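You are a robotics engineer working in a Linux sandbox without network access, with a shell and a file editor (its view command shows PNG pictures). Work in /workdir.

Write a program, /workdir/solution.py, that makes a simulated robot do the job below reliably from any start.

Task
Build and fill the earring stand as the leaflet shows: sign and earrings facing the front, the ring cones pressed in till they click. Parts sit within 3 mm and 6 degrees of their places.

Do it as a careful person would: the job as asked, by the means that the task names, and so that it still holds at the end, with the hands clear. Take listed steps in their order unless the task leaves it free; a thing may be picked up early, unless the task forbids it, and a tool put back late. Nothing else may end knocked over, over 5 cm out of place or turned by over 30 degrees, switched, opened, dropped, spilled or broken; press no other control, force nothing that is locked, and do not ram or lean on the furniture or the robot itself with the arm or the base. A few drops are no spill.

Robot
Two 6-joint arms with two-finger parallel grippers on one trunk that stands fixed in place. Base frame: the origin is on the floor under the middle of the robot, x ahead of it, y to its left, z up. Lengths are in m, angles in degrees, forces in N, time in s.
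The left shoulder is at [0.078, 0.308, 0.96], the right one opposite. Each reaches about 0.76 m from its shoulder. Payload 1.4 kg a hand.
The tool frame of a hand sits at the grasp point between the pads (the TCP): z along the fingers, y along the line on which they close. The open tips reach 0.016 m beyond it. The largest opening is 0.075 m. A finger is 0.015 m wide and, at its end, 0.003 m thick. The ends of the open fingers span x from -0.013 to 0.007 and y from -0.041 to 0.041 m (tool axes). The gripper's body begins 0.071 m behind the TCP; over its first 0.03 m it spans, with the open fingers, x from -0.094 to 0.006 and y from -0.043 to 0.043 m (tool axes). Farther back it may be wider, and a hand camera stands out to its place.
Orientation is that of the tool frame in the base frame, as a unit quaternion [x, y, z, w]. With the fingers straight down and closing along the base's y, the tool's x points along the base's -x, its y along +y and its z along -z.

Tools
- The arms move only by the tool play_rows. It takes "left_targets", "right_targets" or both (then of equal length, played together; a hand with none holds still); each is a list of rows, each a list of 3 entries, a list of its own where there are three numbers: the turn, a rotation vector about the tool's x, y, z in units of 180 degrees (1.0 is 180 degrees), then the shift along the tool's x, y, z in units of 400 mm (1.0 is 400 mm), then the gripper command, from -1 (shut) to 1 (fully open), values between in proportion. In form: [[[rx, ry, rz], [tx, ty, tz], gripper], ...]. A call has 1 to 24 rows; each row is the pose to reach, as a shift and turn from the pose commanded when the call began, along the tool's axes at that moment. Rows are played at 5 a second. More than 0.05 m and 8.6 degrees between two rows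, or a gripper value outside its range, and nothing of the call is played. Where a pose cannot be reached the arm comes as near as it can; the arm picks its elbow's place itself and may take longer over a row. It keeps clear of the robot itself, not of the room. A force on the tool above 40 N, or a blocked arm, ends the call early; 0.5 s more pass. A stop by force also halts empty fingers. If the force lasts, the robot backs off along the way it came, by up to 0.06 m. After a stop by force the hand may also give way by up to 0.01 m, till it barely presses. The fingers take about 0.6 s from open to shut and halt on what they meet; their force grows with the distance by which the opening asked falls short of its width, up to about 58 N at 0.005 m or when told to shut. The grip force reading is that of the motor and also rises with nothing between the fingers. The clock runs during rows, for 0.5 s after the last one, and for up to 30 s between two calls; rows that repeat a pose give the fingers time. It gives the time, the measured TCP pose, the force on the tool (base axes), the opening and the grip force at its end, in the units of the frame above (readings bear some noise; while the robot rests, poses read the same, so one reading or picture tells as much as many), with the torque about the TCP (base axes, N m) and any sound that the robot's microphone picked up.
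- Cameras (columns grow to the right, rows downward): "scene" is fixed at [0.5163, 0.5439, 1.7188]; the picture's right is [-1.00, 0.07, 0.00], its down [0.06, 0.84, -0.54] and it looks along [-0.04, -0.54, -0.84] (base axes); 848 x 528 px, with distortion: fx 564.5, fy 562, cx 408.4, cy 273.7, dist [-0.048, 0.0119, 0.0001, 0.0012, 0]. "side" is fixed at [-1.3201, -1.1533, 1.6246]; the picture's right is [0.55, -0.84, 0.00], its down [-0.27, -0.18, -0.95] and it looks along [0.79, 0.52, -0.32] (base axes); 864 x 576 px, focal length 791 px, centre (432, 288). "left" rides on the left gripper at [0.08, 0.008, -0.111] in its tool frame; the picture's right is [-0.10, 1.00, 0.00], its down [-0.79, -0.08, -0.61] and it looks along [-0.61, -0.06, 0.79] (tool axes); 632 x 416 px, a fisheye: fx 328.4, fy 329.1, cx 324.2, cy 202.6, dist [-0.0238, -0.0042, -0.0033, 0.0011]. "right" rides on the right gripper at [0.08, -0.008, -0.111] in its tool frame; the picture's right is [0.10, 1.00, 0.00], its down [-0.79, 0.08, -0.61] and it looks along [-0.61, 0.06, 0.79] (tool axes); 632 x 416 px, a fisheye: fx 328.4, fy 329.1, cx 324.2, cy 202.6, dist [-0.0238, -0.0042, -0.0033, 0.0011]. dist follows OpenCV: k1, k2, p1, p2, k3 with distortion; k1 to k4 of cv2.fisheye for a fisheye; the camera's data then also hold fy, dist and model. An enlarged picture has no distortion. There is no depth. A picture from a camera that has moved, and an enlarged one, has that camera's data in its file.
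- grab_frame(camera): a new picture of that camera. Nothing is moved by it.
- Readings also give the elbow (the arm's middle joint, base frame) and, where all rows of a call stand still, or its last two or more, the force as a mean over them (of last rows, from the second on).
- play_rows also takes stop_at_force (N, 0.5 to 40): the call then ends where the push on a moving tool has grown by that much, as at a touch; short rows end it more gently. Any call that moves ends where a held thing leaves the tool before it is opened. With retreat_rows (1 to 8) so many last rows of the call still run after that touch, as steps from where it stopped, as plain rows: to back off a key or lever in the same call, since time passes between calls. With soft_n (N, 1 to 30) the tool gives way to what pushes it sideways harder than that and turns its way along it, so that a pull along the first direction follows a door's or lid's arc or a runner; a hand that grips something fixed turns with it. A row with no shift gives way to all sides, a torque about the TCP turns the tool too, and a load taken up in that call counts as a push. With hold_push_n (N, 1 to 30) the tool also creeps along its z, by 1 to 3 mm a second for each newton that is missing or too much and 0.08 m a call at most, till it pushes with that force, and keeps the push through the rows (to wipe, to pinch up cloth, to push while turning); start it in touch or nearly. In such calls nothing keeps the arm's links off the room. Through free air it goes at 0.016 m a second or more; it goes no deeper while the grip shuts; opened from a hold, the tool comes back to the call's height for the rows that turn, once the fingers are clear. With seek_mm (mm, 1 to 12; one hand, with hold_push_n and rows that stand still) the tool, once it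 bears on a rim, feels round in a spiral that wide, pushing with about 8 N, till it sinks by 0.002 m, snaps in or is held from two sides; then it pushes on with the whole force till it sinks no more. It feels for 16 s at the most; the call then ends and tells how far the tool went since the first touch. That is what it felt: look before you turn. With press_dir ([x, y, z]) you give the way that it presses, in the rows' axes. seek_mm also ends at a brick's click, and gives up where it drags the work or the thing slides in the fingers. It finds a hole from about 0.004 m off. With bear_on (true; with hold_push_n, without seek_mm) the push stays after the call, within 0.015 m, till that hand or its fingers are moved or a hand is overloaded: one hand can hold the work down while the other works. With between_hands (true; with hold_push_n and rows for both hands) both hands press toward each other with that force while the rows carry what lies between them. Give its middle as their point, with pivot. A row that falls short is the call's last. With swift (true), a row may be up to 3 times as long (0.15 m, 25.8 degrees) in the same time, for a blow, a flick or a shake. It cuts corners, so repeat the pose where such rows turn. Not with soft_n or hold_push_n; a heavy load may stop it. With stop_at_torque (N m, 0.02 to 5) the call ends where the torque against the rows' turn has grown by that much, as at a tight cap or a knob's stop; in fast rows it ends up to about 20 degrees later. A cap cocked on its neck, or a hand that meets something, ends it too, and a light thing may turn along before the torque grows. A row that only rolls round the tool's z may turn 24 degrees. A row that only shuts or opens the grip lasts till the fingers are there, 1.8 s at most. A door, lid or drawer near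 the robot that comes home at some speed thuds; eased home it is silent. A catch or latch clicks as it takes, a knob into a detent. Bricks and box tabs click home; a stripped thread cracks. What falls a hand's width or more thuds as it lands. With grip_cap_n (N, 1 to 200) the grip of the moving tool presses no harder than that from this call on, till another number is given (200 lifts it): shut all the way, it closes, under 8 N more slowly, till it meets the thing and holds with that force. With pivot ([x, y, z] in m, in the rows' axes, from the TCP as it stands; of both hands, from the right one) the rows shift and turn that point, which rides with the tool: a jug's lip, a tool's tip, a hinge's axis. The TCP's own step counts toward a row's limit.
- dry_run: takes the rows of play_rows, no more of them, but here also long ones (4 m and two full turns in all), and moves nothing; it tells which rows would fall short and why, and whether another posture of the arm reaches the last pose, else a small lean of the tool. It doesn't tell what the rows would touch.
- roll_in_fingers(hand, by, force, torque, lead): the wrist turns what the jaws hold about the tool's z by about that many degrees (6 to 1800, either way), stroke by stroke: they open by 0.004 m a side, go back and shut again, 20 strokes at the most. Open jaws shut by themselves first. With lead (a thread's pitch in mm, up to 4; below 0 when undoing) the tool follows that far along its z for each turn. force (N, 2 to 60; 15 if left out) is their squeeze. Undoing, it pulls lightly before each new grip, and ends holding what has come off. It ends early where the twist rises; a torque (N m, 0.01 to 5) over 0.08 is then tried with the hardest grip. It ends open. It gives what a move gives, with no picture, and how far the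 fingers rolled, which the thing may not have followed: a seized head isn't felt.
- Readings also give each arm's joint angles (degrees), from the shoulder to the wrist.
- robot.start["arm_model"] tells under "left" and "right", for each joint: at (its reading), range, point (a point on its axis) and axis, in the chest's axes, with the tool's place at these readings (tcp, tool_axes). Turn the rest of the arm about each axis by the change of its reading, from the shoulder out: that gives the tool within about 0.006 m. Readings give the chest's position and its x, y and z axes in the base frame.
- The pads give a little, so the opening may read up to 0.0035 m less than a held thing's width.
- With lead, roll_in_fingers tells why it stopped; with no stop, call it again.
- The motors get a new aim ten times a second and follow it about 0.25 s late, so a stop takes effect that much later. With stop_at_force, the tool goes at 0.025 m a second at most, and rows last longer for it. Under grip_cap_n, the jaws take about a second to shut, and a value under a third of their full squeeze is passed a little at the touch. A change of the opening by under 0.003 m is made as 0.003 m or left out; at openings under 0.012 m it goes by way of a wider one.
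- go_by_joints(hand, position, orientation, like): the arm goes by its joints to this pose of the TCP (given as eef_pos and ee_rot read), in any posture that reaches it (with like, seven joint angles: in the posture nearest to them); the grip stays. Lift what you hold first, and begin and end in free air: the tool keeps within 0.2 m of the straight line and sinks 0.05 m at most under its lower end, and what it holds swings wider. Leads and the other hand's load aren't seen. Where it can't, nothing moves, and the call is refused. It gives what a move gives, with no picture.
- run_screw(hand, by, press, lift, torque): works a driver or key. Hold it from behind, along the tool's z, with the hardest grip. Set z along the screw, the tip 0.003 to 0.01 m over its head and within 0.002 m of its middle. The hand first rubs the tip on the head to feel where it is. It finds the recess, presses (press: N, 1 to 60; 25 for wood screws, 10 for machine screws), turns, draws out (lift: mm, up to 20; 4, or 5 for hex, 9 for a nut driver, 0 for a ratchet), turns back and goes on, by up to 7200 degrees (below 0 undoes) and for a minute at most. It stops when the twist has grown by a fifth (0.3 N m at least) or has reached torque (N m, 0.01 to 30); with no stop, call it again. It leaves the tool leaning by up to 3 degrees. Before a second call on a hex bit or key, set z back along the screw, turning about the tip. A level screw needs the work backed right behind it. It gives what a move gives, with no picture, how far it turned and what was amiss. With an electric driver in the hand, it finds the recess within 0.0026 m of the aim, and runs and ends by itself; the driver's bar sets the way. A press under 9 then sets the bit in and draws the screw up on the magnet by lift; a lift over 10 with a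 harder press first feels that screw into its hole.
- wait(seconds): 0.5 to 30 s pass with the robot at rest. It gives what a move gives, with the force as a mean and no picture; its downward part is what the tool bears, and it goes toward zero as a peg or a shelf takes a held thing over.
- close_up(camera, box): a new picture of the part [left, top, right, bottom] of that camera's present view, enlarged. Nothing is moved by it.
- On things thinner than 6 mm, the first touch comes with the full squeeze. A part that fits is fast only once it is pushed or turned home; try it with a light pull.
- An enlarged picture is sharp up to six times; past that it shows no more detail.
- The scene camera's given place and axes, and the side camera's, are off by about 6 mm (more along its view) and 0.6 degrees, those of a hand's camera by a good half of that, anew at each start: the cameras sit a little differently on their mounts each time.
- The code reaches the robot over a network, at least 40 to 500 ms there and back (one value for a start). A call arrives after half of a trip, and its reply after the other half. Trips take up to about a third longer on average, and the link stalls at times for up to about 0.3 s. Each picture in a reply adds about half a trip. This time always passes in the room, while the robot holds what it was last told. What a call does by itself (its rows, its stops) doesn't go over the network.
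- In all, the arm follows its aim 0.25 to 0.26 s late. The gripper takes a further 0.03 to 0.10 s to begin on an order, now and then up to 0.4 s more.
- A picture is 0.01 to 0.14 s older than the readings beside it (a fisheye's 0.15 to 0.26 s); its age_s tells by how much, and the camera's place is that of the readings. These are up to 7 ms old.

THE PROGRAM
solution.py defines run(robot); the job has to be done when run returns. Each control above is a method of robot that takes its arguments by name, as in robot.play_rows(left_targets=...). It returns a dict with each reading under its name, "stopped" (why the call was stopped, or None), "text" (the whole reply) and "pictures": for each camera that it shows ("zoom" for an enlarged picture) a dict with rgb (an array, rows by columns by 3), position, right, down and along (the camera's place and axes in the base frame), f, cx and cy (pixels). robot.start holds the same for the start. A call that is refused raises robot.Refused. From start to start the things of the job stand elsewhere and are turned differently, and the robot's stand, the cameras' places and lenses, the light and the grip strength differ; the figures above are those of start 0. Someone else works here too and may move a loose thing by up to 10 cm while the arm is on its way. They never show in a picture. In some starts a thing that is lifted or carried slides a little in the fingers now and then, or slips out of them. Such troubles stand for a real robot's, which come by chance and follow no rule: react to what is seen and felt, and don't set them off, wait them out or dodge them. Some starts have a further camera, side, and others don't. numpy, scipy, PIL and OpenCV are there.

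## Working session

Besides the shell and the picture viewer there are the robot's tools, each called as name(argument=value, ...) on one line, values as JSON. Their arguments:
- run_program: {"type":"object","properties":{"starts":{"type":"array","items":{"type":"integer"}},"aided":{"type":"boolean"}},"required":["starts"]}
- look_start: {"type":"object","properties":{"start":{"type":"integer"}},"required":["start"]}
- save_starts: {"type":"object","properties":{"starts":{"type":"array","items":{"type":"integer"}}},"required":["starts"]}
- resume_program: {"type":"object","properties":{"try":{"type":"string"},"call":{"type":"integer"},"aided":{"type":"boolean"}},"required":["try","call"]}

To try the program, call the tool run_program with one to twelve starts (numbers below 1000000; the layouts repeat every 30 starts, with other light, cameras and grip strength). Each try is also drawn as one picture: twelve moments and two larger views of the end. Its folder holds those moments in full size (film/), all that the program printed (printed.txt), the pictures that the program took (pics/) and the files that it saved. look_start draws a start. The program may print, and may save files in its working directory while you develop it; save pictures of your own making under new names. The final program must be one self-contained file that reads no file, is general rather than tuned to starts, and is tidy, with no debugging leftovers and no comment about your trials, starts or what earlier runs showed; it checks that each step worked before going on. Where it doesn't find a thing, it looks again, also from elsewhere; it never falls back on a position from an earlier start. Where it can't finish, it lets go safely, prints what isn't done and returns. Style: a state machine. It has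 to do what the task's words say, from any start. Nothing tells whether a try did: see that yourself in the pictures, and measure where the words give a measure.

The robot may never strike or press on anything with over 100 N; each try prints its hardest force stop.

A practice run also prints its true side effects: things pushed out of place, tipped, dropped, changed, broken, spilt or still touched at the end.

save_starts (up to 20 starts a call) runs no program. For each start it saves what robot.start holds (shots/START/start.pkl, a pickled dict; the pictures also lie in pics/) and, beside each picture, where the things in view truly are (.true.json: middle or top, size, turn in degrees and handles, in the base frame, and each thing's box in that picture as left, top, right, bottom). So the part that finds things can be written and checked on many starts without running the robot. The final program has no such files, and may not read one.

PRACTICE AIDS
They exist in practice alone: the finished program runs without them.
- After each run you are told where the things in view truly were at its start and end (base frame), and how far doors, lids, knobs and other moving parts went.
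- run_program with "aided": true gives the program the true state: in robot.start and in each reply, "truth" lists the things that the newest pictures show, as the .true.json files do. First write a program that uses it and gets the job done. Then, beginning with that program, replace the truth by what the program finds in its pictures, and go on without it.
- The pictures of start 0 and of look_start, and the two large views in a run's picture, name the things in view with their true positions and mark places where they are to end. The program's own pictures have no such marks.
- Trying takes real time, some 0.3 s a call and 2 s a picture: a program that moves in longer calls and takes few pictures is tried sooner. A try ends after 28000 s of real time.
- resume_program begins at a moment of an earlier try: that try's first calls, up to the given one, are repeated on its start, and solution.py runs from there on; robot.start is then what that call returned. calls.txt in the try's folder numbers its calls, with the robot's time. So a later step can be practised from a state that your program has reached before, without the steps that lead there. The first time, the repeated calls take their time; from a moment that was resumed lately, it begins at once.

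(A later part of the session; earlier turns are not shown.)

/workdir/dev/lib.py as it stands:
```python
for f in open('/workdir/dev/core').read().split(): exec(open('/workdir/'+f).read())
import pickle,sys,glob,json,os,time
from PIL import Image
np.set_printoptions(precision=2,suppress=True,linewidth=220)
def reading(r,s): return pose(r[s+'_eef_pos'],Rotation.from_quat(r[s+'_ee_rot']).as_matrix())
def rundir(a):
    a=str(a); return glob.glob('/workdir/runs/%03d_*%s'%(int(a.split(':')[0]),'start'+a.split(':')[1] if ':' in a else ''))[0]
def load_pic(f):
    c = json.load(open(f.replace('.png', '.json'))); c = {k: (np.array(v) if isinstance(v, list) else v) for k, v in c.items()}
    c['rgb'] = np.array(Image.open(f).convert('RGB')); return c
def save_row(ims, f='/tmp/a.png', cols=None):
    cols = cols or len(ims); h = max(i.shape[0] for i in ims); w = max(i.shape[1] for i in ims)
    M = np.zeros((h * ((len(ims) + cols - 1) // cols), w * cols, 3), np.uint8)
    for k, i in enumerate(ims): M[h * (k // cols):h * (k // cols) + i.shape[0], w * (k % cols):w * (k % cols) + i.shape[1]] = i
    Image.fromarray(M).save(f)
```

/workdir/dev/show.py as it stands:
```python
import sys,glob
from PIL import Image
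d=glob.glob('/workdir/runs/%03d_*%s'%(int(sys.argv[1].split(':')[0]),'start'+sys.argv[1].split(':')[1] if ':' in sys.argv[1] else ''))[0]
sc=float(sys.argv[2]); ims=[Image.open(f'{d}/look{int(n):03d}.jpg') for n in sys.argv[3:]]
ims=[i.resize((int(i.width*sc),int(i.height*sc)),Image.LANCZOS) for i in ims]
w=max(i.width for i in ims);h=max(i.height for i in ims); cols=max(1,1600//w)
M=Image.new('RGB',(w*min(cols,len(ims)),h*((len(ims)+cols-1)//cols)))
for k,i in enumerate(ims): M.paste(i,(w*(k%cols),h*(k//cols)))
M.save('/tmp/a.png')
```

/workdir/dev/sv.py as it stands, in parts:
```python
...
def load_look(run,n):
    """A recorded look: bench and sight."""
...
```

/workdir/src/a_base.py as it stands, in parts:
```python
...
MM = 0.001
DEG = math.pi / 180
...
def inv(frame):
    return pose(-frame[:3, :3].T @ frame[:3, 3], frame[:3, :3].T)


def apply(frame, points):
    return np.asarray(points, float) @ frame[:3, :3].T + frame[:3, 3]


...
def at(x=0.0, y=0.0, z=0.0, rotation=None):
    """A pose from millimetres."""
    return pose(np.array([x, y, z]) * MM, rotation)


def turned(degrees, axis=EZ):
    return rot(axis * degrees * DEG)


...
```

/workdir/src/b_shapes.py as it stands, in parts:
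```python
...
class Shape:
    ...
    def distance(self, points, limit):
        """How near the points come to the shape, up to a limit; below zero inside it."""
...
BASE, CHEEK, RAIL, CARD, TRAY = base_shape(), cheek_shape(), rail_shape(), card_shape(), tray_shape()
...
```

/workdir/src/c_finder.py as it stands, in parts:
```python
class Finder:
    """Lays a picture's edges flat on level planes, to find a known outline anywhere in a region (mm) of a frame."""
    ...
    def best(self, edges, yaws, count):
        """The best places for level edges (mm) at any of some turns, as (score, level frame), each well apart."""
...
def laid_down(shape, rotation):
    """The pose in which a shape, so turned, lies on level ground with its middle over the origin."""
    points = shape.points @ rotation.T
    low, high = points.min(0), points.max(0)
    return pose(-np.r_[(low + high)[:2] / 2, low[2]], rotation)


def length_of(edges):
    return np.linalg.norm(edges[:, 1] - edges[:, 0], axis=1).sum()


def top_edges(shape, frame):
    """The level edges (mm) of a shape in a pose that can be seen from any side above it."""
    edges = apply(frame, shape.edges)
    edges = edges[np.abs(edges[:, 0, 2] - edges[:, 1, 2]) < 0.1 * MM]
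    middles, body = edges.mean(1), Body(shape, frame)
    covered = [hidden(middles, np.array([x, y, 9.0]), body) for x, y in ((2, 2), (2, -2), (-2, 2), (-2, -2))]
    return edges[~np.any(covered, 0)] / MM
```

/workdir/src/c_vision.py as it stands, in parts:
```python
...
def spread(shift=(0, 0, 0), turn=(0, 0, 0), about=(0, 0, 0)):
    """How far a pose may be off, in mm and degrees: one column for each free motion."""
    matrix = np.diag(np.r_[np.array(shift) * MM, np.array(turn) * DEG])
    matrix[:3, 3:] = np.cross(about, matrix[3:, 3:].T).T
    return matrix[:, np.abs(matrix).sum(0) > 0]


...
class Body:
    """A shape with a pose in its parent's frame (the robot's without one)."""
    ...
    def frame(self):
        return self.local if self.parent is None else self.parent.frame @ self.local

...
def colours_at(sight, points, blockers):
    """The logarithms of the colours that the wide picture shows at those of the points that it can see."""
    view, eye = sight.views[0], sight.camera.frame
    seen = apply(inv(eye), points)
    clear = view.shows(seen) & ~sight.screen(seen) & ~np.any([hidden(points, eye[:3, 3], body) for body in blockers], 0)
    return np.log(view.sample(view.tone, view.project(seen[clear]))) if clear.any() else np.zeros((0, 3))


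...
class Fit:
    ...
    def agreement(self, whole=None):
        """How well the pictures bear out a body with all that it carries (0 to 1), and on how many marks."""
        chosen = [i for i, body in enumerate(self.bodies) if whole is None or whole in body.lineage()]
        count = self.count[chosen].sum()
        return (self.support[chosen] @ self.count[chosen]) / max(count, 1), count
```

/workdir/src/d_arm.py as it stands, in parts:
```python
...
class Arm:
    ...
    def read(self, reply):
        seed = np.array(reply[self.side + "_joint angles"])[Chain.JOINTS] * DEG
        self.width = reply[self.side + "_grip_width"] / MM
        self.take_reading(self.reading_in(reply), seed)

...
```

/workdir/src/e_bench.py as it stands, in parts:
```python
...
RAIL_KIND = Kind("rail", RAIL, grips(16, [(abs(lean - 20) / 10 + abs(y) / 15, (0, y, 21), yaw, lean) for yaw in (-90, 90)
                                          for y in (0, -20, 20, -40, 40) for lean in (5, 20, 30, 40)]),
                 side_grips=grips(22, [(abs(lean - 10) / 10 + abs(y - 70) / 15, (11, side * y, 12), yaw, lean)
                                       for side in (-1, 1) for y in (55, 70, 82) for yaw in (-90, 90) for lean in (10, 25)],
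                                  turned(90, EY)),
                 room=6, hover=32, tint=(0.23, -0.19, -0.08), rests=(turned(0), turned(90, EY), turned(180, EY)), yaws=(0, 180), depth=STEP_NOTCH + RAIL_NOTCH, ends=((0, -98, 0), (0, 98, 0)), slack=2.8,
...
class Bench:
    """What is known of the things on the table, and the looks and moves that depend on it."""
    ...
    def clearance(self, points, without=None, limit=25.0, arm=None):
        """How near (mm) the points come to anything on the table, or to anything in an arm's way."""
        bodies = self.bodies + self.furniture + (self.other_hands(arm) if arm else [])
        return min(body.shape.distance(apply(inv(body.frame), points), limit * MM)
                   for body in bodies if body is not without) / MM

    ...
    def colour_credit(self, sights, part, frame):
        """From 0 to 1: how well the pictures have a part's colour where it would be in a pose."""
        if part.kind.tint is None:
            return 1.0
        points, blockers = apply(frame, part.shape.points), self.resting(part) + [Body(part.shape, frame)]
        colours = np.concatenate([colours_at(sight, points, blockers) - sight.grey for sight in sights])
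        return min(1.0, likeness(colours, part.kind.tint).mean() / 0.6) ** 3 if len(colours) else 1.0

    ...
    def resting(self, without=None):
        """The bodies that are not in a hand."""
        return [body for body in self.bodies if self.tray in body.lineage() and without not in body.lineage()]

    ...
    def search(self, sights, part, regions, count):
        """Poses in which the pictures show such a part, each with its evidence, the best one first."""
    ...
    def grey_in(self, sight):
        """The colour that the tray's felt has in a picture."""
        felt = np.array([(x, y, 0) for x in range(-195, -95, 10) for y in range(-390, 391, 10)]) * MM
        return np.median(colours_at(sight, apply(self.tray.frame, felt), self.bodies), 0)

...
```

```bash
cd /workdir; grep -E "look0(0|1)" runs/029_start129/log.txt | head -8 | sed -E 's/ +/ /g' | cut -c1-60; grep -E "look" runs/029_start129/log.txt | tail -10 | sed -E 's/ +/ /g' | cut -c1-60; n=$(ls runs/029_start129/look*.jpg | tail -1 | grep -o '[0-9]*.jpg' | tr -d '.jpg'); n=$((10#$n)); python3 dev/show.py 29:129 0.8 3 4 $((n-9)) $((n-8)) $((n-5)) $((n-3))
```

```text
[6] look001 l 0.74/669 cam 9.0 3.9 0.2s
[11] look002 r 0.69/570 cam 15.1 0.3 0.1s
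[13] look003 r 0.67/589 cam 11.9 1.6 0.1s
[15] look004 r 0.69/459 cam 8.7 1.5 0.1s
[18] look005 l 0.72/553 cam 12.3 1.0 0.1s
[20] look006 l 0.77/500 cam 8.5 0.6 0.1s
[25] look007 r 0.68/864 cam 19.0 3.0 cheek 0.74/355 moved 0.
[28] look008 r 0.66/903 cam 2.5 0.3 cheek 0.72/335 moved 0.9
[315] look074 r 0.66/629 cam 0.6 0.2 0.1s
[317] look075 r 0.64/570 cam 0.3 0.1 0.1s
[320] look076 l 0.68/731 cam 0.4 0.1 0.1s
[322] look077 l 0.74/621 cam 0.4 0.1 0.1s
[325] look078 r 0.65/797 cam 0.2 0.2 0.2s
[327] look079 r 0.66/715 cam 0.1 0.1 0.2s
[329] look080 r 0.62/556 cam 0.5 0.2 0.1s
[333] look081 l 0.70/782 cam 1.3 0.4 0.1s
[335] look082 l 0.68/703 cam 0.2 0.1 0.2s
[337] look083 l 0.74/556 cam 0.5 0.1 0.2s
```

View /tmp/a.png

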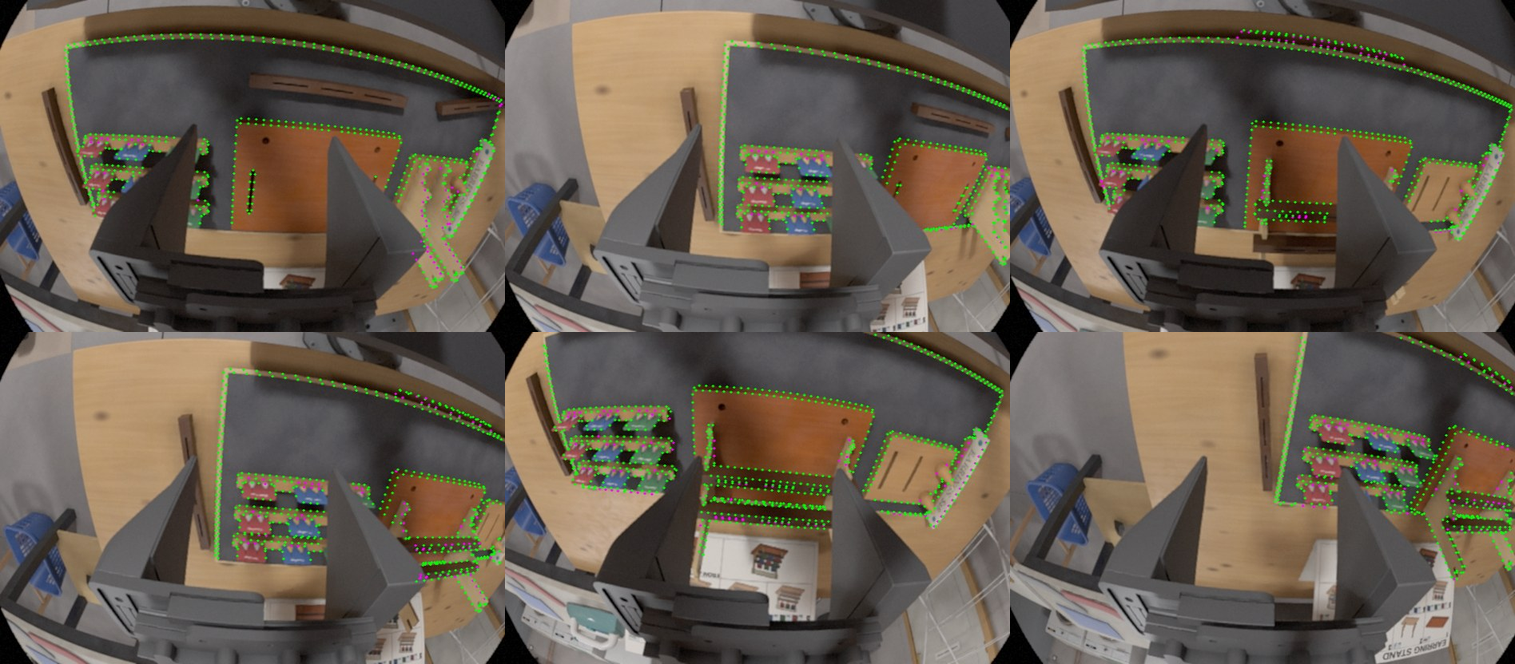

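```bash
cd /workdir; cat > dev/t_find.py <<'EOF'
exec(open('/workdir/dev/sv.py').read())
Bench.note=lambda *a:None
run=sys.argv[1]; ns=[int(n) for n in sys.argv[2:]]
b,_=load_look(run,ns[0]); sights=[load_look(run,n)[1] for n in ns]
sights=[s._replace(grey=b.grey_in(s)) for s in sights]
for r in b.rails:
    if r not in b.lost: b.lost.append(r)
part=b.rails[0]
middles = [apply(inv(b.tray.frame), sight.camera.frame[:3, 3])[1] / MM for sight in sights]
regions = [((-250, 200), (max(y - 260, -600), min(y + 260, 600))) for y in middles]
tp=Bench.try_pose; out=[]
def try_pose(self,s,p,f,d,st=1500):
    fit,fr=tp(self,s,p,f,d,st); c=apply(inv(b.tray.frame)@fr,np.mean(RAIL.bounds,0))/MM
    col=np.concatenate([colours_at(x,apply(fr,RAIL.points),b.resting(p)+[Body(RAIL,fr)])-x.grey for x in s]); m=np.median(col,0)
    out.append((fit.evidence,'%s up %.1f yaw %.0f | %.2f/%d ev %.0f col %.2f (%.2f %.2f %.2f) clear %.0f'%(c.round(),fr[2,2],math.atan2(fr[1,1],fr[0,1])/DEG%180,*fit.agreement(),fit.evidence,b.colour_credit(s,p,fr),m[0]-m[1],m[2]-m[1],m.mean(),b.clearance(apply(fr,RAIL.points),p)),c)); return fit,fr
Bench.try_pose=try_pose
b.search(sights,part,regions,4); seen=[]
for e,t,c in sorted(out,key=lambda x:-x[0]):
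    if all(np.linalg.norm(c-k)>25 for k in seen) and len(seen)<9: print(t); seen.append(c)
EOF
python3 dev/t_find.py 29:129 3 4 5 6
```

```text
[-152.    0.   10.] up 1.0 yaw 89 | 0.82/323 ev 129 col 1.00 (0.15 -0.11 -0.07) clear 1
[-182.  300.   13.] up 1.0 yaw 104 | 0.80/242 ev 91 col 1.00 (0.23 -0.19 -0.36) clear 2
[-153.  -55.   15.] up 1.0 yaw 90 | 0.59/316 ev 51 col 1.00 (0.14 -0.09 -0.12) clear 5
[-152.   64.   10.] up 1.0 yaw 89 | 0.58/244 ev 39 col 0.69 (0.12 -0.08 0.00) clear -4
[-166.  237.   12.] up 1.0 yaw 104 | 0.59/265 ev 39 col 0.93 (0.17 -0.11 -0.12) clear 0
[-211.   30.    2.] up 1.0 yaw 89 | 0.54/309 ev 38 col 1.00 (0.22 -0.31 -0.26) clear -4
[-211.  -47.    6.] up 1.0 yaw 89 | 0.54/313 ev 38 col 1.00 (0.23 -0.32 -0.27) clear -3
[-211. -111.   12.] up -1.0 yaw 89 | 0.57/250 ev 36 col 1.00 (0.22 -0.33 -0.24) clear 1
[-211. -156.   13.] up 1.0 yaw 89 | 0.54/296 ev 36 col 1.00 (0.23 -0.33 -0.25) clear 2
numpy/_core/fromnumeric.py:3860: RuntimeWarning: Mean of empty slice.
  return _methods._mean(a, axis=axis, dtype=dtype,
numpy/_core/_methods.py:136: RuntimeWarning: invalid value encountered in divide
  ret = um.true_divide(
```

```bash
cd /workdir; cat >> dev/t_find.py <<'EOF'
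if os.environ.get('AT'):
    x,y,z,yaw=map(float,os.environ['AT'].split(','))
    print('near:'); [print(t) for e,t,c in sorted(out,key=lambda x:-x[0]) if np.linalg.norm(c[:2]-(x,y))<70][:0]
    out.clear(); fit,fr=b.try_pose(sights,part,b.tray.frame@at(x,y,z,turned(yaw+90)),spread((4,6,1),(1,1,2)),3000); print('true',out[0][1])
    ims=[]
    for s in sights[:2]:
        f=Finder(s,b.tray.frame,regions[0],b.resting(part),RAIL_KIND.tint); ims.append((s.views[0].rgb*(0.3+0.7*f.unexplained[...,None])*1.5).clip(0,255).astype(np.uint8))
    save_row(ims)
    for s,rg in zip(sights[:2],regions):
        f=Finder(s,b.tray.frame,rg,b.resting(part),RAIL_KIND.tint); e=top_edges(RAIL,laid_down(RAIL,np.eye(3)))
        print([(round(sc/length_of(e),2),(apply(inv(b.tray.frame),p[:3,3])/MM).round()[:2].tolist()) for sc,p in f.best(e,range(0,180,2),8)])
EOF
AT=-19,-436,-12,8 python3 dev/t_find.py 29:129 3 4 5 6 2>&1 | grep -A30 near: | cut -c1-260
```

```text
near:
true [ -27. -432.   -2.] up 1.0 yaw 8 | 0.74/184 ev 62 col 0.27 (0.16 -0.29 0.45) clear -1
[(np.float64(0.58), [-152.0, 1.0]), (np.float64(0.47), [-208.0, 29.0]), (np.float64(0.46), [-208.0, -47.0]), (np.float64(0.45), [-208.0, -111.0]), (np.float64(0.41), [-210.0, -175.0]), (np.float64(0.39), [-218.0, -227.0]), (np.float64(0.38), [-218.0, -149.0]),
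[(np.float64(0.37), [-210.0, -218.0]), (np.float64(0.32), [-218.0, -218.0]), (np.float64(0.3), [-210.0, -280.0]), (np.float64(0.29), [-210.0, -156.0]), (np.float64(0.27), [-218.0, -280.0]), (np.float64(0.26), [-40.0, -426.0]), (np.float64(0.25), [-218.0, -156.
```

View /tmp/a.png

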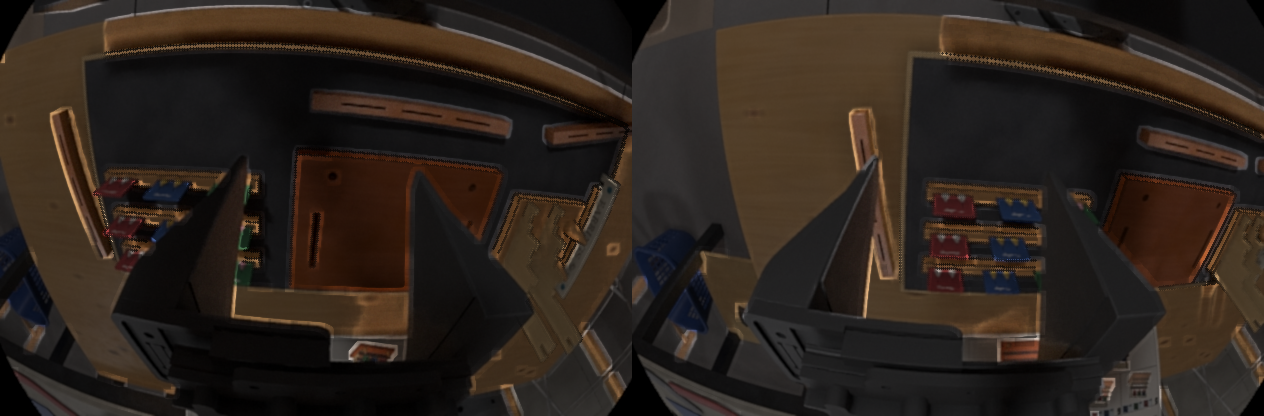

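```bash
cd /workdir; cat > dev/t_surveys.py <<'EOF'
exec(open('/workdir/dev/sv.py').read())
import warnings; warnings.simplefilter('ignore')
Bench.note=lambda *a:None
for d in sorted(glob.glob('/workdir/runs/%03d_start*'%int(sys.argv[1]))):
    run='%d:%s'%(int(sys.argv[1]),d.split('start')[1]); ns=(3,4,5,6); s0=int(run.split(':')[1])
    b,_=load_look(run,3); sights=[load_look(run,n)[1] for n in ns]; sights=[s._replace(grey=b.grey_in(s)) for s in sights]
    log=pickle.load(open(d+'/log.pkl','rb')); tr=log[0][2]['truth']; sg=[t for t in tr if 'sign' in t['name']][0]
    T=[(np.array(t['centre'])-sg['centre'])*1000+(-2,355,25) for t in tr if 'rail' in t['name']]
    part=b.rails[0]; t0=time.time()
    middles = [apply(inv(b.tray.frame), sight.camera.frame[:3, 3])[1] / MM for sight in sights]
    found=b.search(sights,part,[((-250, 200), (max(y - 260, -600), min(y + 260, 600))) for y in middles],4)
    C=[(e,apply(inv(b.tray.frame)@f,np.mean(RAIL.bounds,0))/MM,f) for e,f in found]
    good=[max([e for e,c,_ in C if np.linalg.norm(c-t)<12],default=0) for t in T]
    false=[(e,c) for e,c,f in C if all(RAIL.distance(apply(inv(g),apply(f,np.mean(RAIL.boxes,1))),.03)>.02 for _,k,g in C if any(np.linalg.norm(k-t)<12 for t in T)) and all(np.linalg.norm(c-t)>12 for t in T)]
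    e,c=max(false,key=lambda x:x[0],default=(0,np.zeros(3)))
    print(run,'true',np.round(good),'false %.0f'%e,c.round() if e>5 else '','%.0fs'%(time.time()-t0),flush=True)
EOF
(python3 dev/t_surveys.py 28 > /tmp/s28.txt &  python3 dev/t_surveys.py 29 > /tmp/s29.txt; wait); paste /tmp/s28.txt /tmp/s29.txt | expand -t 62
```

```text
28:102 true [ 86. 124. 102.] false 0  18s                     29:120 true [103. 122. 107.] false 0  19s
28:107 true [110. 128. 100.] false 0  18s                     29:121 true [ 94. 123. 100.] false 0  19s
28:118 true [ 74. 104.  87.] false 0  18s                     29:122 true [ 95. 105.  86.] false 0  18s
28:61 true [101. 128. 102.] false 0  18s                      29:123 true [103. 132.  95.] false 0  18s
28:67 true [ 34. 120.  82.] false 0  18s                      29:124 true [ 62. 112.  91.] false 34 [-210.   31.    7.] 18s
28:70 true [ 98. 109. 100.] false 0  18s                      29:125 true [ 92. 108.  94.] false 0  19s
28:80 true [102. 100.  55.] false 0  18s                      29:126 true [ 67. 116.  86.] false 0  19s
28:81 true [101. 119.  47.] false 0  19s                      29:127 true [ 28. 110.  73.] false 0  18s
28:92 true [ 97. 107.  87.] false 0  19s                      29:128 true [ 96. 121.  98.] false 0  19s
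28:94 true [ 67. 125. 104.] false 37 [-236.   25.    2.] 19s  29:129 true [ 91. 129.   0.] false 37 [-211.  -46.    9.] 19s
28:95 true [103. 115. 100.] false 0  18s                      29:130 true [ 91. 110.  96.] false 0  19s
28:96 true [ 75. 130.  96.] false 0  19s                      29:131 true [ 70. 107.  85.] false 0  19s
```

```bash
cd /workdir; ls; wc -l src/*.py; cat dev/core; cat src/a_base.py src/b_shapes.py
```

```text
__pycache__
bp.py
dev
mont.py
old
pics
runs
shots
solution.py
src
start0
summ.py
   143 src/a_base.py
   249 src/b_shapes.py
   146 src/b_shapes_dev.py
    86 src/c_finder.py
   279 src/c_vision.py
   185 src/d_arm.py
    20 src/d_screen.py
    64 src/dev.py
    19 src/devview.py
   508 src/e_bench.py
    30 src/exp_arm.py
   532 src/f_job.py
  2261 total
src/a_base.py src/b_shapes.py src/c_vision.py src/c_finder.py src/d_arm.py src/e_bench.py src/f_job.py
import math
from collections import namedtuple
from dataclasses import dataclass
from functools import cached_property, lru_cache
from itertools import product

import cv2
import numpy as np
from scipy.spatial import ConvexHull
from scipy.spatial.transform import Rotation

MM = 0.001
DEG = math.pi / 180
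EX, EY, EZ = np.eye(3)


def rot(vector):
    return cv2.Rodrigues(np.asarray(vector, float))[0]


def rotvec(matrix):
    sine = np.array([matrix[2, 1] - matrix[1, 2], matrix[0, 2] - matrix[2, 0], matrix[1, 0] - matrix[0, 1]]) / 2
    angle = math.atan2(np.linalg.norm(sine), (np.trace(matrix[:3, :3]) - 1) / 2)
    return sine / np.sinc(angle / math.pi) if angle < 3 else Rotation.from_matrix(matrix[:3, :3]).as_rotvec()


def pose(position=(0, 0, 0), rotation=None):
    result = np.eye(4)
    result[:3, 3] = position
    if rotation is not None:
        result[:3, :3] = rotation
    return result


def inv(frame):
    return pose(-frame[:3, :3].T @ frame[:3, 3], frame[:3, :3].T)


def apply(frame, points):
    return np.asarray(points, float) @ frame[:3, :3].T + frame[:3, 3]


def shifted(frame, shift):
    return pose(frame[:3, 3] + shift, frame[:3, :3])


def blend(a, b, share):
    turn = rotvec(b[:3, :3] @ a[:3, :3].T)
    return pose(a[:3, 3] + share * (b[:3, 3] - a[:3, 3]), rot(share * turn) @ a[:3, :3])


def difference(a, b):
    """The shift and the turn that take pose b to pose a."""
    return np.r_[a[:3, 3] - b[:3, 3], rotvec(a[:3, :3] @ b[:3, :3].T)]


def gap(a, b):
    """Distance and angle between two poses."""
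    return np.linalg.norm(difference(a, b).reshape(2, 3), axis=1)


def hand_turn(yaw=0.0, lean=0.0, tip=0.0):
    """Fingers down, turned about the vertical, leaned about the closing line and tipped sideways (degrees)."""
    return rot(EZ * yaw * DEG) @ rot(EX * tip * DEG) @ rot(-EY * lean * DEG) @ np.diag([-1.0, 1.0, -1.0])


def raised(frame, height):
    return shifted(frame, height * MM * EZ)


def at(x=0.0, y=0.0, z=0.0, rotation=None):
    """A pose from millimetres."""
    return pose(np.array([x, y, z]) * MM, rotation)


def turned(degrees, axis=EZ):
    return rot(axis * degrees * DEG)


class Trouble(Exception):
    """A step did not work out."""


class Moved(Trouble):
    """A part has been found in another pose than the plan counted on."""


class Chain:
    """Kinematics of one arm, from the robot's own arm model."""

    JOINTS = [0, 1, 3, 4, 5, 6]
    BENT_ELBOW = 28 * DEG

    def __init__(self, model, chest):
        self.zero = np.array(model["at"])[self.JOINTS] * DEG
        self.limits = np.array(model["range"])[self.JOINTS].T * DEG
        self.limits[0, 2] = self.BENT_ELBOW
        self.points = apply(chest, np.array(model["point"])[self.JOINTS])
        axes = np.array(model["axis"])[self.JOINTS] @ chest[:3, :3].T
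        self.axes = axes / np.linalg.norm(axes, axis=1, keepdims=True)
        tool = Rotation.from_matrix(np.array(model["tool_axes"]).T).as_matrix()
        self.tool = chest @ pose(model["tcp"], tool)

    def jacobian(self, angles):
        """The tool's pose, and how each joint shifts and turns it."""
        rotation, origin = np.eye(3), np.zeros(3)
        points, axes = np.empty((6, 3)), np.empty((6, 3))
        for i in range(6):
            points[i], axes[i] = rotation @ self.points[i] + origin, rotation @ self.axes[i]
            rotation = rotation @ rot(self.axes[i] * (angles[i] - self.zero[i]))
            origin = points[i] - rotation @ self.points[i]
        tool = pose(origin, rotation) @ self.tool
        return tool, np.vstack([np.cross(axes, tool[:3, 3] - points).T, axes.T])

    def forward(self, angles):
        return self.jacobian(angles)[0]

    def solve(self, target, seed):
        """Joint angles that bring the tool to a pose or near it; of the joints' ranges only the elbow's is kept."""
        angles = np.array(seed, float)
        for _ in range(25):
            tool, jacobian = self.jacobian(angles)
            error = difference(target, tool)
            if np.abs(error).max() < 1e-5:
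                break
            step = np.linalg.solve(jacobian.T @ jacobian + 2e-5 * np.eye(6), jacobian.T @ error)
            if angles[2] <= self.BENT_ELBOW and step[2] < 0:
                jacobian[:, 2] = 0
                step = np.linalg.solve(jacobian.T @ jacobian + 2e-5 * np.eye(6), jacobian.T @ error)
            angles += step * min(1.0, 0.4 / (np.abs(step).max() + 1e-9))
            angles[2] = max(angles[2], self.BENT_ELBOW)
        return (angles + math.pi) % (2 * math.pi) - math.pi

    def posture(self, target):
        """The joint angles for a pose, with the elbow up."""
        bearing = math.atan2(*(target[:3, 3] - self.points[0])[1::-1])
        seed = np.array([bearing, 15 * DEG, 110 * DEG, 35 * DEG, 90 * DEG, 0])
        seed[5] = rotvec(inv(self.forward(seed)) @ target)[2]
        return self.solve(target, seed)

    def margin(self, angles):
        """How far the nearest joint is from its end; an elbow that is nearly straight counts as nearer."""
        return np.minimum((angles - self.limits[0]) / [1, 1, 4.5, 1, 1, 1], self.limits[1] - angles).min()


# ---------------------------------------------------------------- the kit's shapes (mm)


class Shape:
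    """Straight edges to look for, and boxes that hide what lies behind them. Built in mm."""

    hides_itself = True

    def __init__(self):
        self.edges, self.dark, self.boxes = np.zeros((0, 2, 3)), np.zeros((0, 3)), []

    def outline(self, eye):
        return self.edges, self.dark

    def lines(self, starts, ends, dark=0.0):
        self.edges = np.concatenate([self.edges, np.stack([starts, ends], 1) * MM])
        self.dark = np.concatenate([self.dark, np.broadcast_to(dark, (len(starts), 3))])
        return self

    def solid(self, low, high):
        self.boxes.append(((np.array(low) + 0.04) * MM, (np.array(high) - 0.04) * MM))
        return self

    def chain(self, corners):
        corners = np.array(corners, float)
        return self.lines(corners[:-1], corners[1:])

    def prism(self, corners, depth):
        corners = np.array(corners, float)
        following = np.roll(corners, -1, 0)
        return self.lines(corners, following).lines(corners + depth, following + depth).lines(corners, corners + depth)

    def block(self, x0, x1, y0, y1, z0, z1):
        self.prism([(x0, y0, z0), (x1, y0, z0), (x1, y1, z0), (x0, y1, z0)], (z1 - z0) * EZ)
        return self.solid((x0, y0, z0), (x1, y1, z1))

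    def opening(self, corners):
        """The rim of a dark slot or hole."""
        corners = np.array(corners, float)
        following = np.roll(corners, -1, 0)
        return self.lines(corners, following, corners.mean(0) - (corners + following) / 2)

    def slot(self, x, y, z, half_x, half_y):
        return self.opening([(x + i * half_x, y + j * half_y, z) for i, j in ((-1, -1), (1, -1), (1, 1), (-1, 1))])

    def board(self, along, half, tops, bottoms):
        """A board cut in steps. tops and bottoms alternate places along it with the heights between them."""
        across = np.abs(np.cross(along, EZ)) * half
        sides = [[(side[i + j], side[i + 1]) for i in range(0, len(side) - 1, 2) for j in (0, 2)]
                 for side in (tops, bottoms)]
        self.prism([s * along + z * EZ - across for s, z in sides[0] + sides[1][::-1]], 2 * across)
        cuts = sorted(set(tops[::2] + bottoms[::2]))
        for start, end in zip(cuts, cuts[1:]):
            top, bottom = (side[2 * np.searchsorted(side[::2], (start + end) / 2) - 1] for side in (tops, bottoms))
            self.solid(start * along - across + bottom * EZ, end * along + across + top * EZ)
        return self

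    @cached_property
    def bounds(self):
        boxes = np.array(self.boxes)
        return boxes[:, 0].min(0), boxes[:, 1].max(0)

    @cached_property
    def points(self):
        return np.concatenate([box_points(low, high, 7 * MM) for low, high in self.boxes])

    def distance(self, points, limit):
        """How near the points come to the shape, up to a limit; below zero inside it."""
        low, high = self.bounds
        points = points[((points > low - limit) & (points < high + limit)).all(1)]
        if not len(points):
            return limit
        boxes = np.array(self.boxes)
        outside = np.maximum(boxes[:, 0] - points[:, None], points[:, None] - boxes[:, 1])
        return min(limit, (np.linalg.norm(np.maximum(outside, 0), axis=2) + np.minimum(outside.max(2), 0)).min())


def box_points(low, high, pitch):
    """Points all over a box's surface."""
    axes = [np.linspace(a, b, max(2, math.ceil((b - a) / pitch) + 1)) for a, b in zip(low, high)]
    grid = np.stack(np.meshgrid(*axes), -1).reshape(-1, 3)
    return grid[(np.isclose(grid, low) | np.isclose(grid, high)).any(1)]


def circle(x, y, z, radius, count=16):
    angles = np.arange(count) * 2 * math.pi / count
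    radius = radius * (1 + (math.pi / count) ** 2 / 3)
    return np.column_stack([x + radius * np.cos(angles), y + radius * np.sin(angles), np.full(count, z)])


class Turned(Shape):
    """A turned part, given by (height, radius) pairs; its outline depends on the eye's place."""

    hides_itself = False

    def __init__(self, profile):
        super().__init__()
        self.profile = np.array(profile, float)
        heights = np.linspace(0, self.profile[-1, 0], 6)
        for low, high in zip(heights, heights[1:]):
            radius = 0.9 * np.interp(low, *self.profile.T)
            self.solid((-radius, -radius, low), (radius, radius, high))

    def outline(self, eye):
        eye = eye / MM
        bearing, distance = math.atan2(eye[1], eye[0]), math.hypot(eye[0], eye[1])
        edges = []
        for (z0, r0), (z1, r1) in zip(self.profile, self.profile[1:]):
            cosine = (r0 + (r1 - r0) * (eye[2] - z0) / (z1 - z0)) / distance
            width = math.acos(np.clip(cosine, -1, 1))
            if abs(cosine) < 1:
                for angle in (bearing - width, bearing + width):
                    edges.append([(r * math.cos(angle), r * math.sin(angle), z) for z, r in ((z0, r0), (z1, r1))])
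        z, radius = self.profile[0]
        arc = [(radius * math.cos(a), radius * math.sin(a), z) for a in bearing + np.linspace(-1.4, 1.4, 11)]
        edges += zip(arc, arc[1:])
        return np.array(edges) * MM, np.zeros((len(edges), 3))


CHEEK_X, CHEEK_Y, TAB_DEPTH = -49, 98, 14
STEPS = [(17, 22), (55, 50), (93, 78)]
STEP_NOTCH, RAIL_NOTCH, RAIL_HEIGHT, RAIL_HALF = 6, 5, 22, 112.8
FORK, FORK_DEPTH, SIGN_NOTCH = (126, 165), 18, 12
CARD_PITCH, CARD_DEPTH = 62, 11
HOLE_X, HOLE_Y, PEG = -72, 85, 11
BASE_HEIGHT, HOLDER_HEIGHT, TRAY_HEIGHT, TABLE_HEIGHT = 19, 15, 12, 740
STRIPS_X, STRIPS_Y = (-52.2, 2.8, 57.8), (-339, -267, -195)


def notched(half, width, depth):
    """The lower side of a board that is notched where it crosses the two cheeks."""
    return [-half, 0, -CHEEK_Y - width, depth, -CHEEK_Y + width, 0, CHEEK_Y - width, depth, CHEEK_Y + width, 0, half]


def base_shape():
    shape = Shape().block(-95, 95, -125, 125, -BASE_HEIGHT, 0)
    for side in (-1, 1):
        shape.slot(15, side * CHEEK_Y, 0, 40.3, 3.3).opening(circle(HOLE_X, side * HOLE_Y, 0, 5.4))
    return shape


def cheek_shape():
    tops = [0]
    for (middle, height), end in zip(STEPS, (36, 74, 108)):
        tops += [height, middle - 8.5, height - STEP_NOTCH, middle + 8.5, height, end]
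    tops += [FORK[1], FORK[0] - 3, FORK[1] - FORK_DEPTH, FORK[0] + 3, FORK[1], 140]
    return Shape().board(EX, 2.9, tops, [0, 0, 24, -TAB_DEPTH, 104, 0, 140])


def rail_shape():
    shape = Shape().board(EY, 7.95, [-RAIL_HALF, RAIL_HEIGHT, RAIL_HALF], notched(RAIL_HALF, 3.7, RAIL_NOTCH))
    for place in (-1, 0, 1):
        shape.slot(0, place * CARD_PITCH, RAIL_HEIGHT, 1.3, 22.6)
    return shape


def card_shape():
    shape = Shape().solid((-1, -22, 0), (1, 22, 56)).chain([(-1, -19, 56), (-1, 19, 56)])
    return shape.chain([(-1, y, z) for y, z in ((-22, 53), (-22, 3), (-20, 0), (20, 0), (22, 3), (22, 53))])


def tray_shape():
    """The tray with what is fixed to it: strips for the cards and the sign, a holder for cheeks and cones."""
    shape = Shape().solid((-207, -400, -100), (122, 400, -2))
    for inset in (0, 5):
        x0, x1, y = -207 + inset, 122 - inset, 400 - inset
        shape.chain([(x0, -y, -1.7), (x1, -y, -1.7), (x1, y, -1.7), (x0, y, -1.7), (x0, -y, -1.7)])
    for x in STRIPS_X:
        shape.block(x - 8.1, x + 8.1, -369, -165, 0, HOLDER_HEIGHT)
        for y in STRIPS_Y:
            shape.slot(x, y, HOLDER_HEIGHT, 1.4, 23.1)
    return shape.block(-62.2, 73, 170, 325, 0, HOLDER_HEIGHT).block(-92, 88, 345, 365.3, 0, 13)


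BASE, CHEEK, RAIL, CARD, TRAY = base_shape(), cheek_shape(), rail_shape(), card_shape(), tray_shape()
SIGN = Shape().board(EY, 2.4, [-115, 41.8, 115], notched(115, 3.5, SIGN_NOTCH))
CONE = Turned([(0, 13), (15, 13), (50, 3.1)])
TABLE = Shape().solid((-235, -900, -200), (600, 900, -TRAY_HEIGHT)).solid((170, -400, 0), (400, 400, 250))
TRUNK = Shape().solid((-90, -435, 760), (172, 435, 850)).solid((-45, -45, 850), (45, 45, 1700))
TRUNK.solid((20, 250, 850), (135, 365, 1250)).solid((20, -365, 850), (135, -250, 1250))


# ---------------------------------------------------------------- the hand's shape (mm, tool axes)

FINGER_BACK = np.array([(16, -4.5), (-17, -34), (-39, -61), (-47, -95), (-60, -96)])
FINGER_THICKNESS = np.array([(16, 1.6), (10, 3.1), (-13, 7.1), (-50, 23), (-60, 24)])
FINGER_FRONT = 6.5
PALM = [((-97, -44, -86), (7, 44, -58)), ((-74, -29, -185), (-16, 29, -86)), ((66, -24, -134), (98, 24, -102)),
        ((-16, -14, -150), (80, 14, -120))]
PALM_POINTS = np.concatenate([box_points(*box, pitch) for box, pitch in zip(PALM, (6, 11, 8, 11))]) * MM


def finger_section(z):
    """Where a finger's back lies, and how thick the finger is, at a place along it."""
    return [np.interp(-z, -table[:, 0], table[:, 1]) for table in (FINGER_BACK, FINGER_THICKNESS)]


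@lru_cache(maxsize=None)
def finger_points(opening):
    points = []
    for z in range(16, -57, -4):
        back, thickness = finger_section(z)
        for x in np.linspace(FINGER_FRONT, back, 2 + int((FINGER_FRONT - back) / 4)):
            points += [(x, opening / 2, z), (x, opening / 2 + thickness, z)]
    return np.concatenate([points, np.array(points) * [1, -1, 1]]) * MM


@lru_cache(maxsize=None)
def hand_shape(opening):
    shape = Shape()
    for low, high in PALM:
        shape.solid(low, high)
    for z in range(4, -57, -12):
        back, thickness = finger_section(z)
        for y in (opening / 2, -opening / 2 - thickness):
            shape.solid((back, y, z), (FINGER_FRONT, y + thickness, z + 12))
    return shape


def finger_outlines(opening):
    """The edges of the fingers that the hand's own camera sees against the background."""
    shape = Shape()
    for side in (1, -1):
        for edge in ([(6.5, 1.8, 15), (6.5, 3.1, 10), (6.5, 7.1, -13), (6.5, 20.6, -45)],
                     [(-5.4, 0.2, 15), (-16.1, 0.15, 3), (-34, 1.3, -17), (-45, 2.5, -26)]):
            shape.chain((np.array(edge) + EY * opening / 2) * [1, side, 1])
    return shape


def hand_screen(tool_in_camera, opening):
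    """A test for points (in the camera's frame) that the camera's own gripper hides."""
    fingers = finger_points(round(opening))
    pieces = [box_points((-97, -50, -86), (8, 50, -56), 200) * MM]
    for side in (1, -1):
        finger = fingers[side * fingers[:, 1] >= 0]
        pieces += [finger[finger[:, 2] > -17 * MM], finger[finger[:, 2] < -11 * MM]]
    hulls = [ConvexHull(apply(tool_in_camera, points)).equations for points in pieces]

    def screen(points):
        result = np.zeros(len(points), bool)
        for planes in hulls:
            rate = points @ planes[:, :3].T + 1e-12
            share = (1.3 * MM - planes[:, 3]) / rate
            result |= np.where(rate < 0, share, 0).max(1) < np.where(rate > 0, share, 1).min(1)
        return result

    return screen
```

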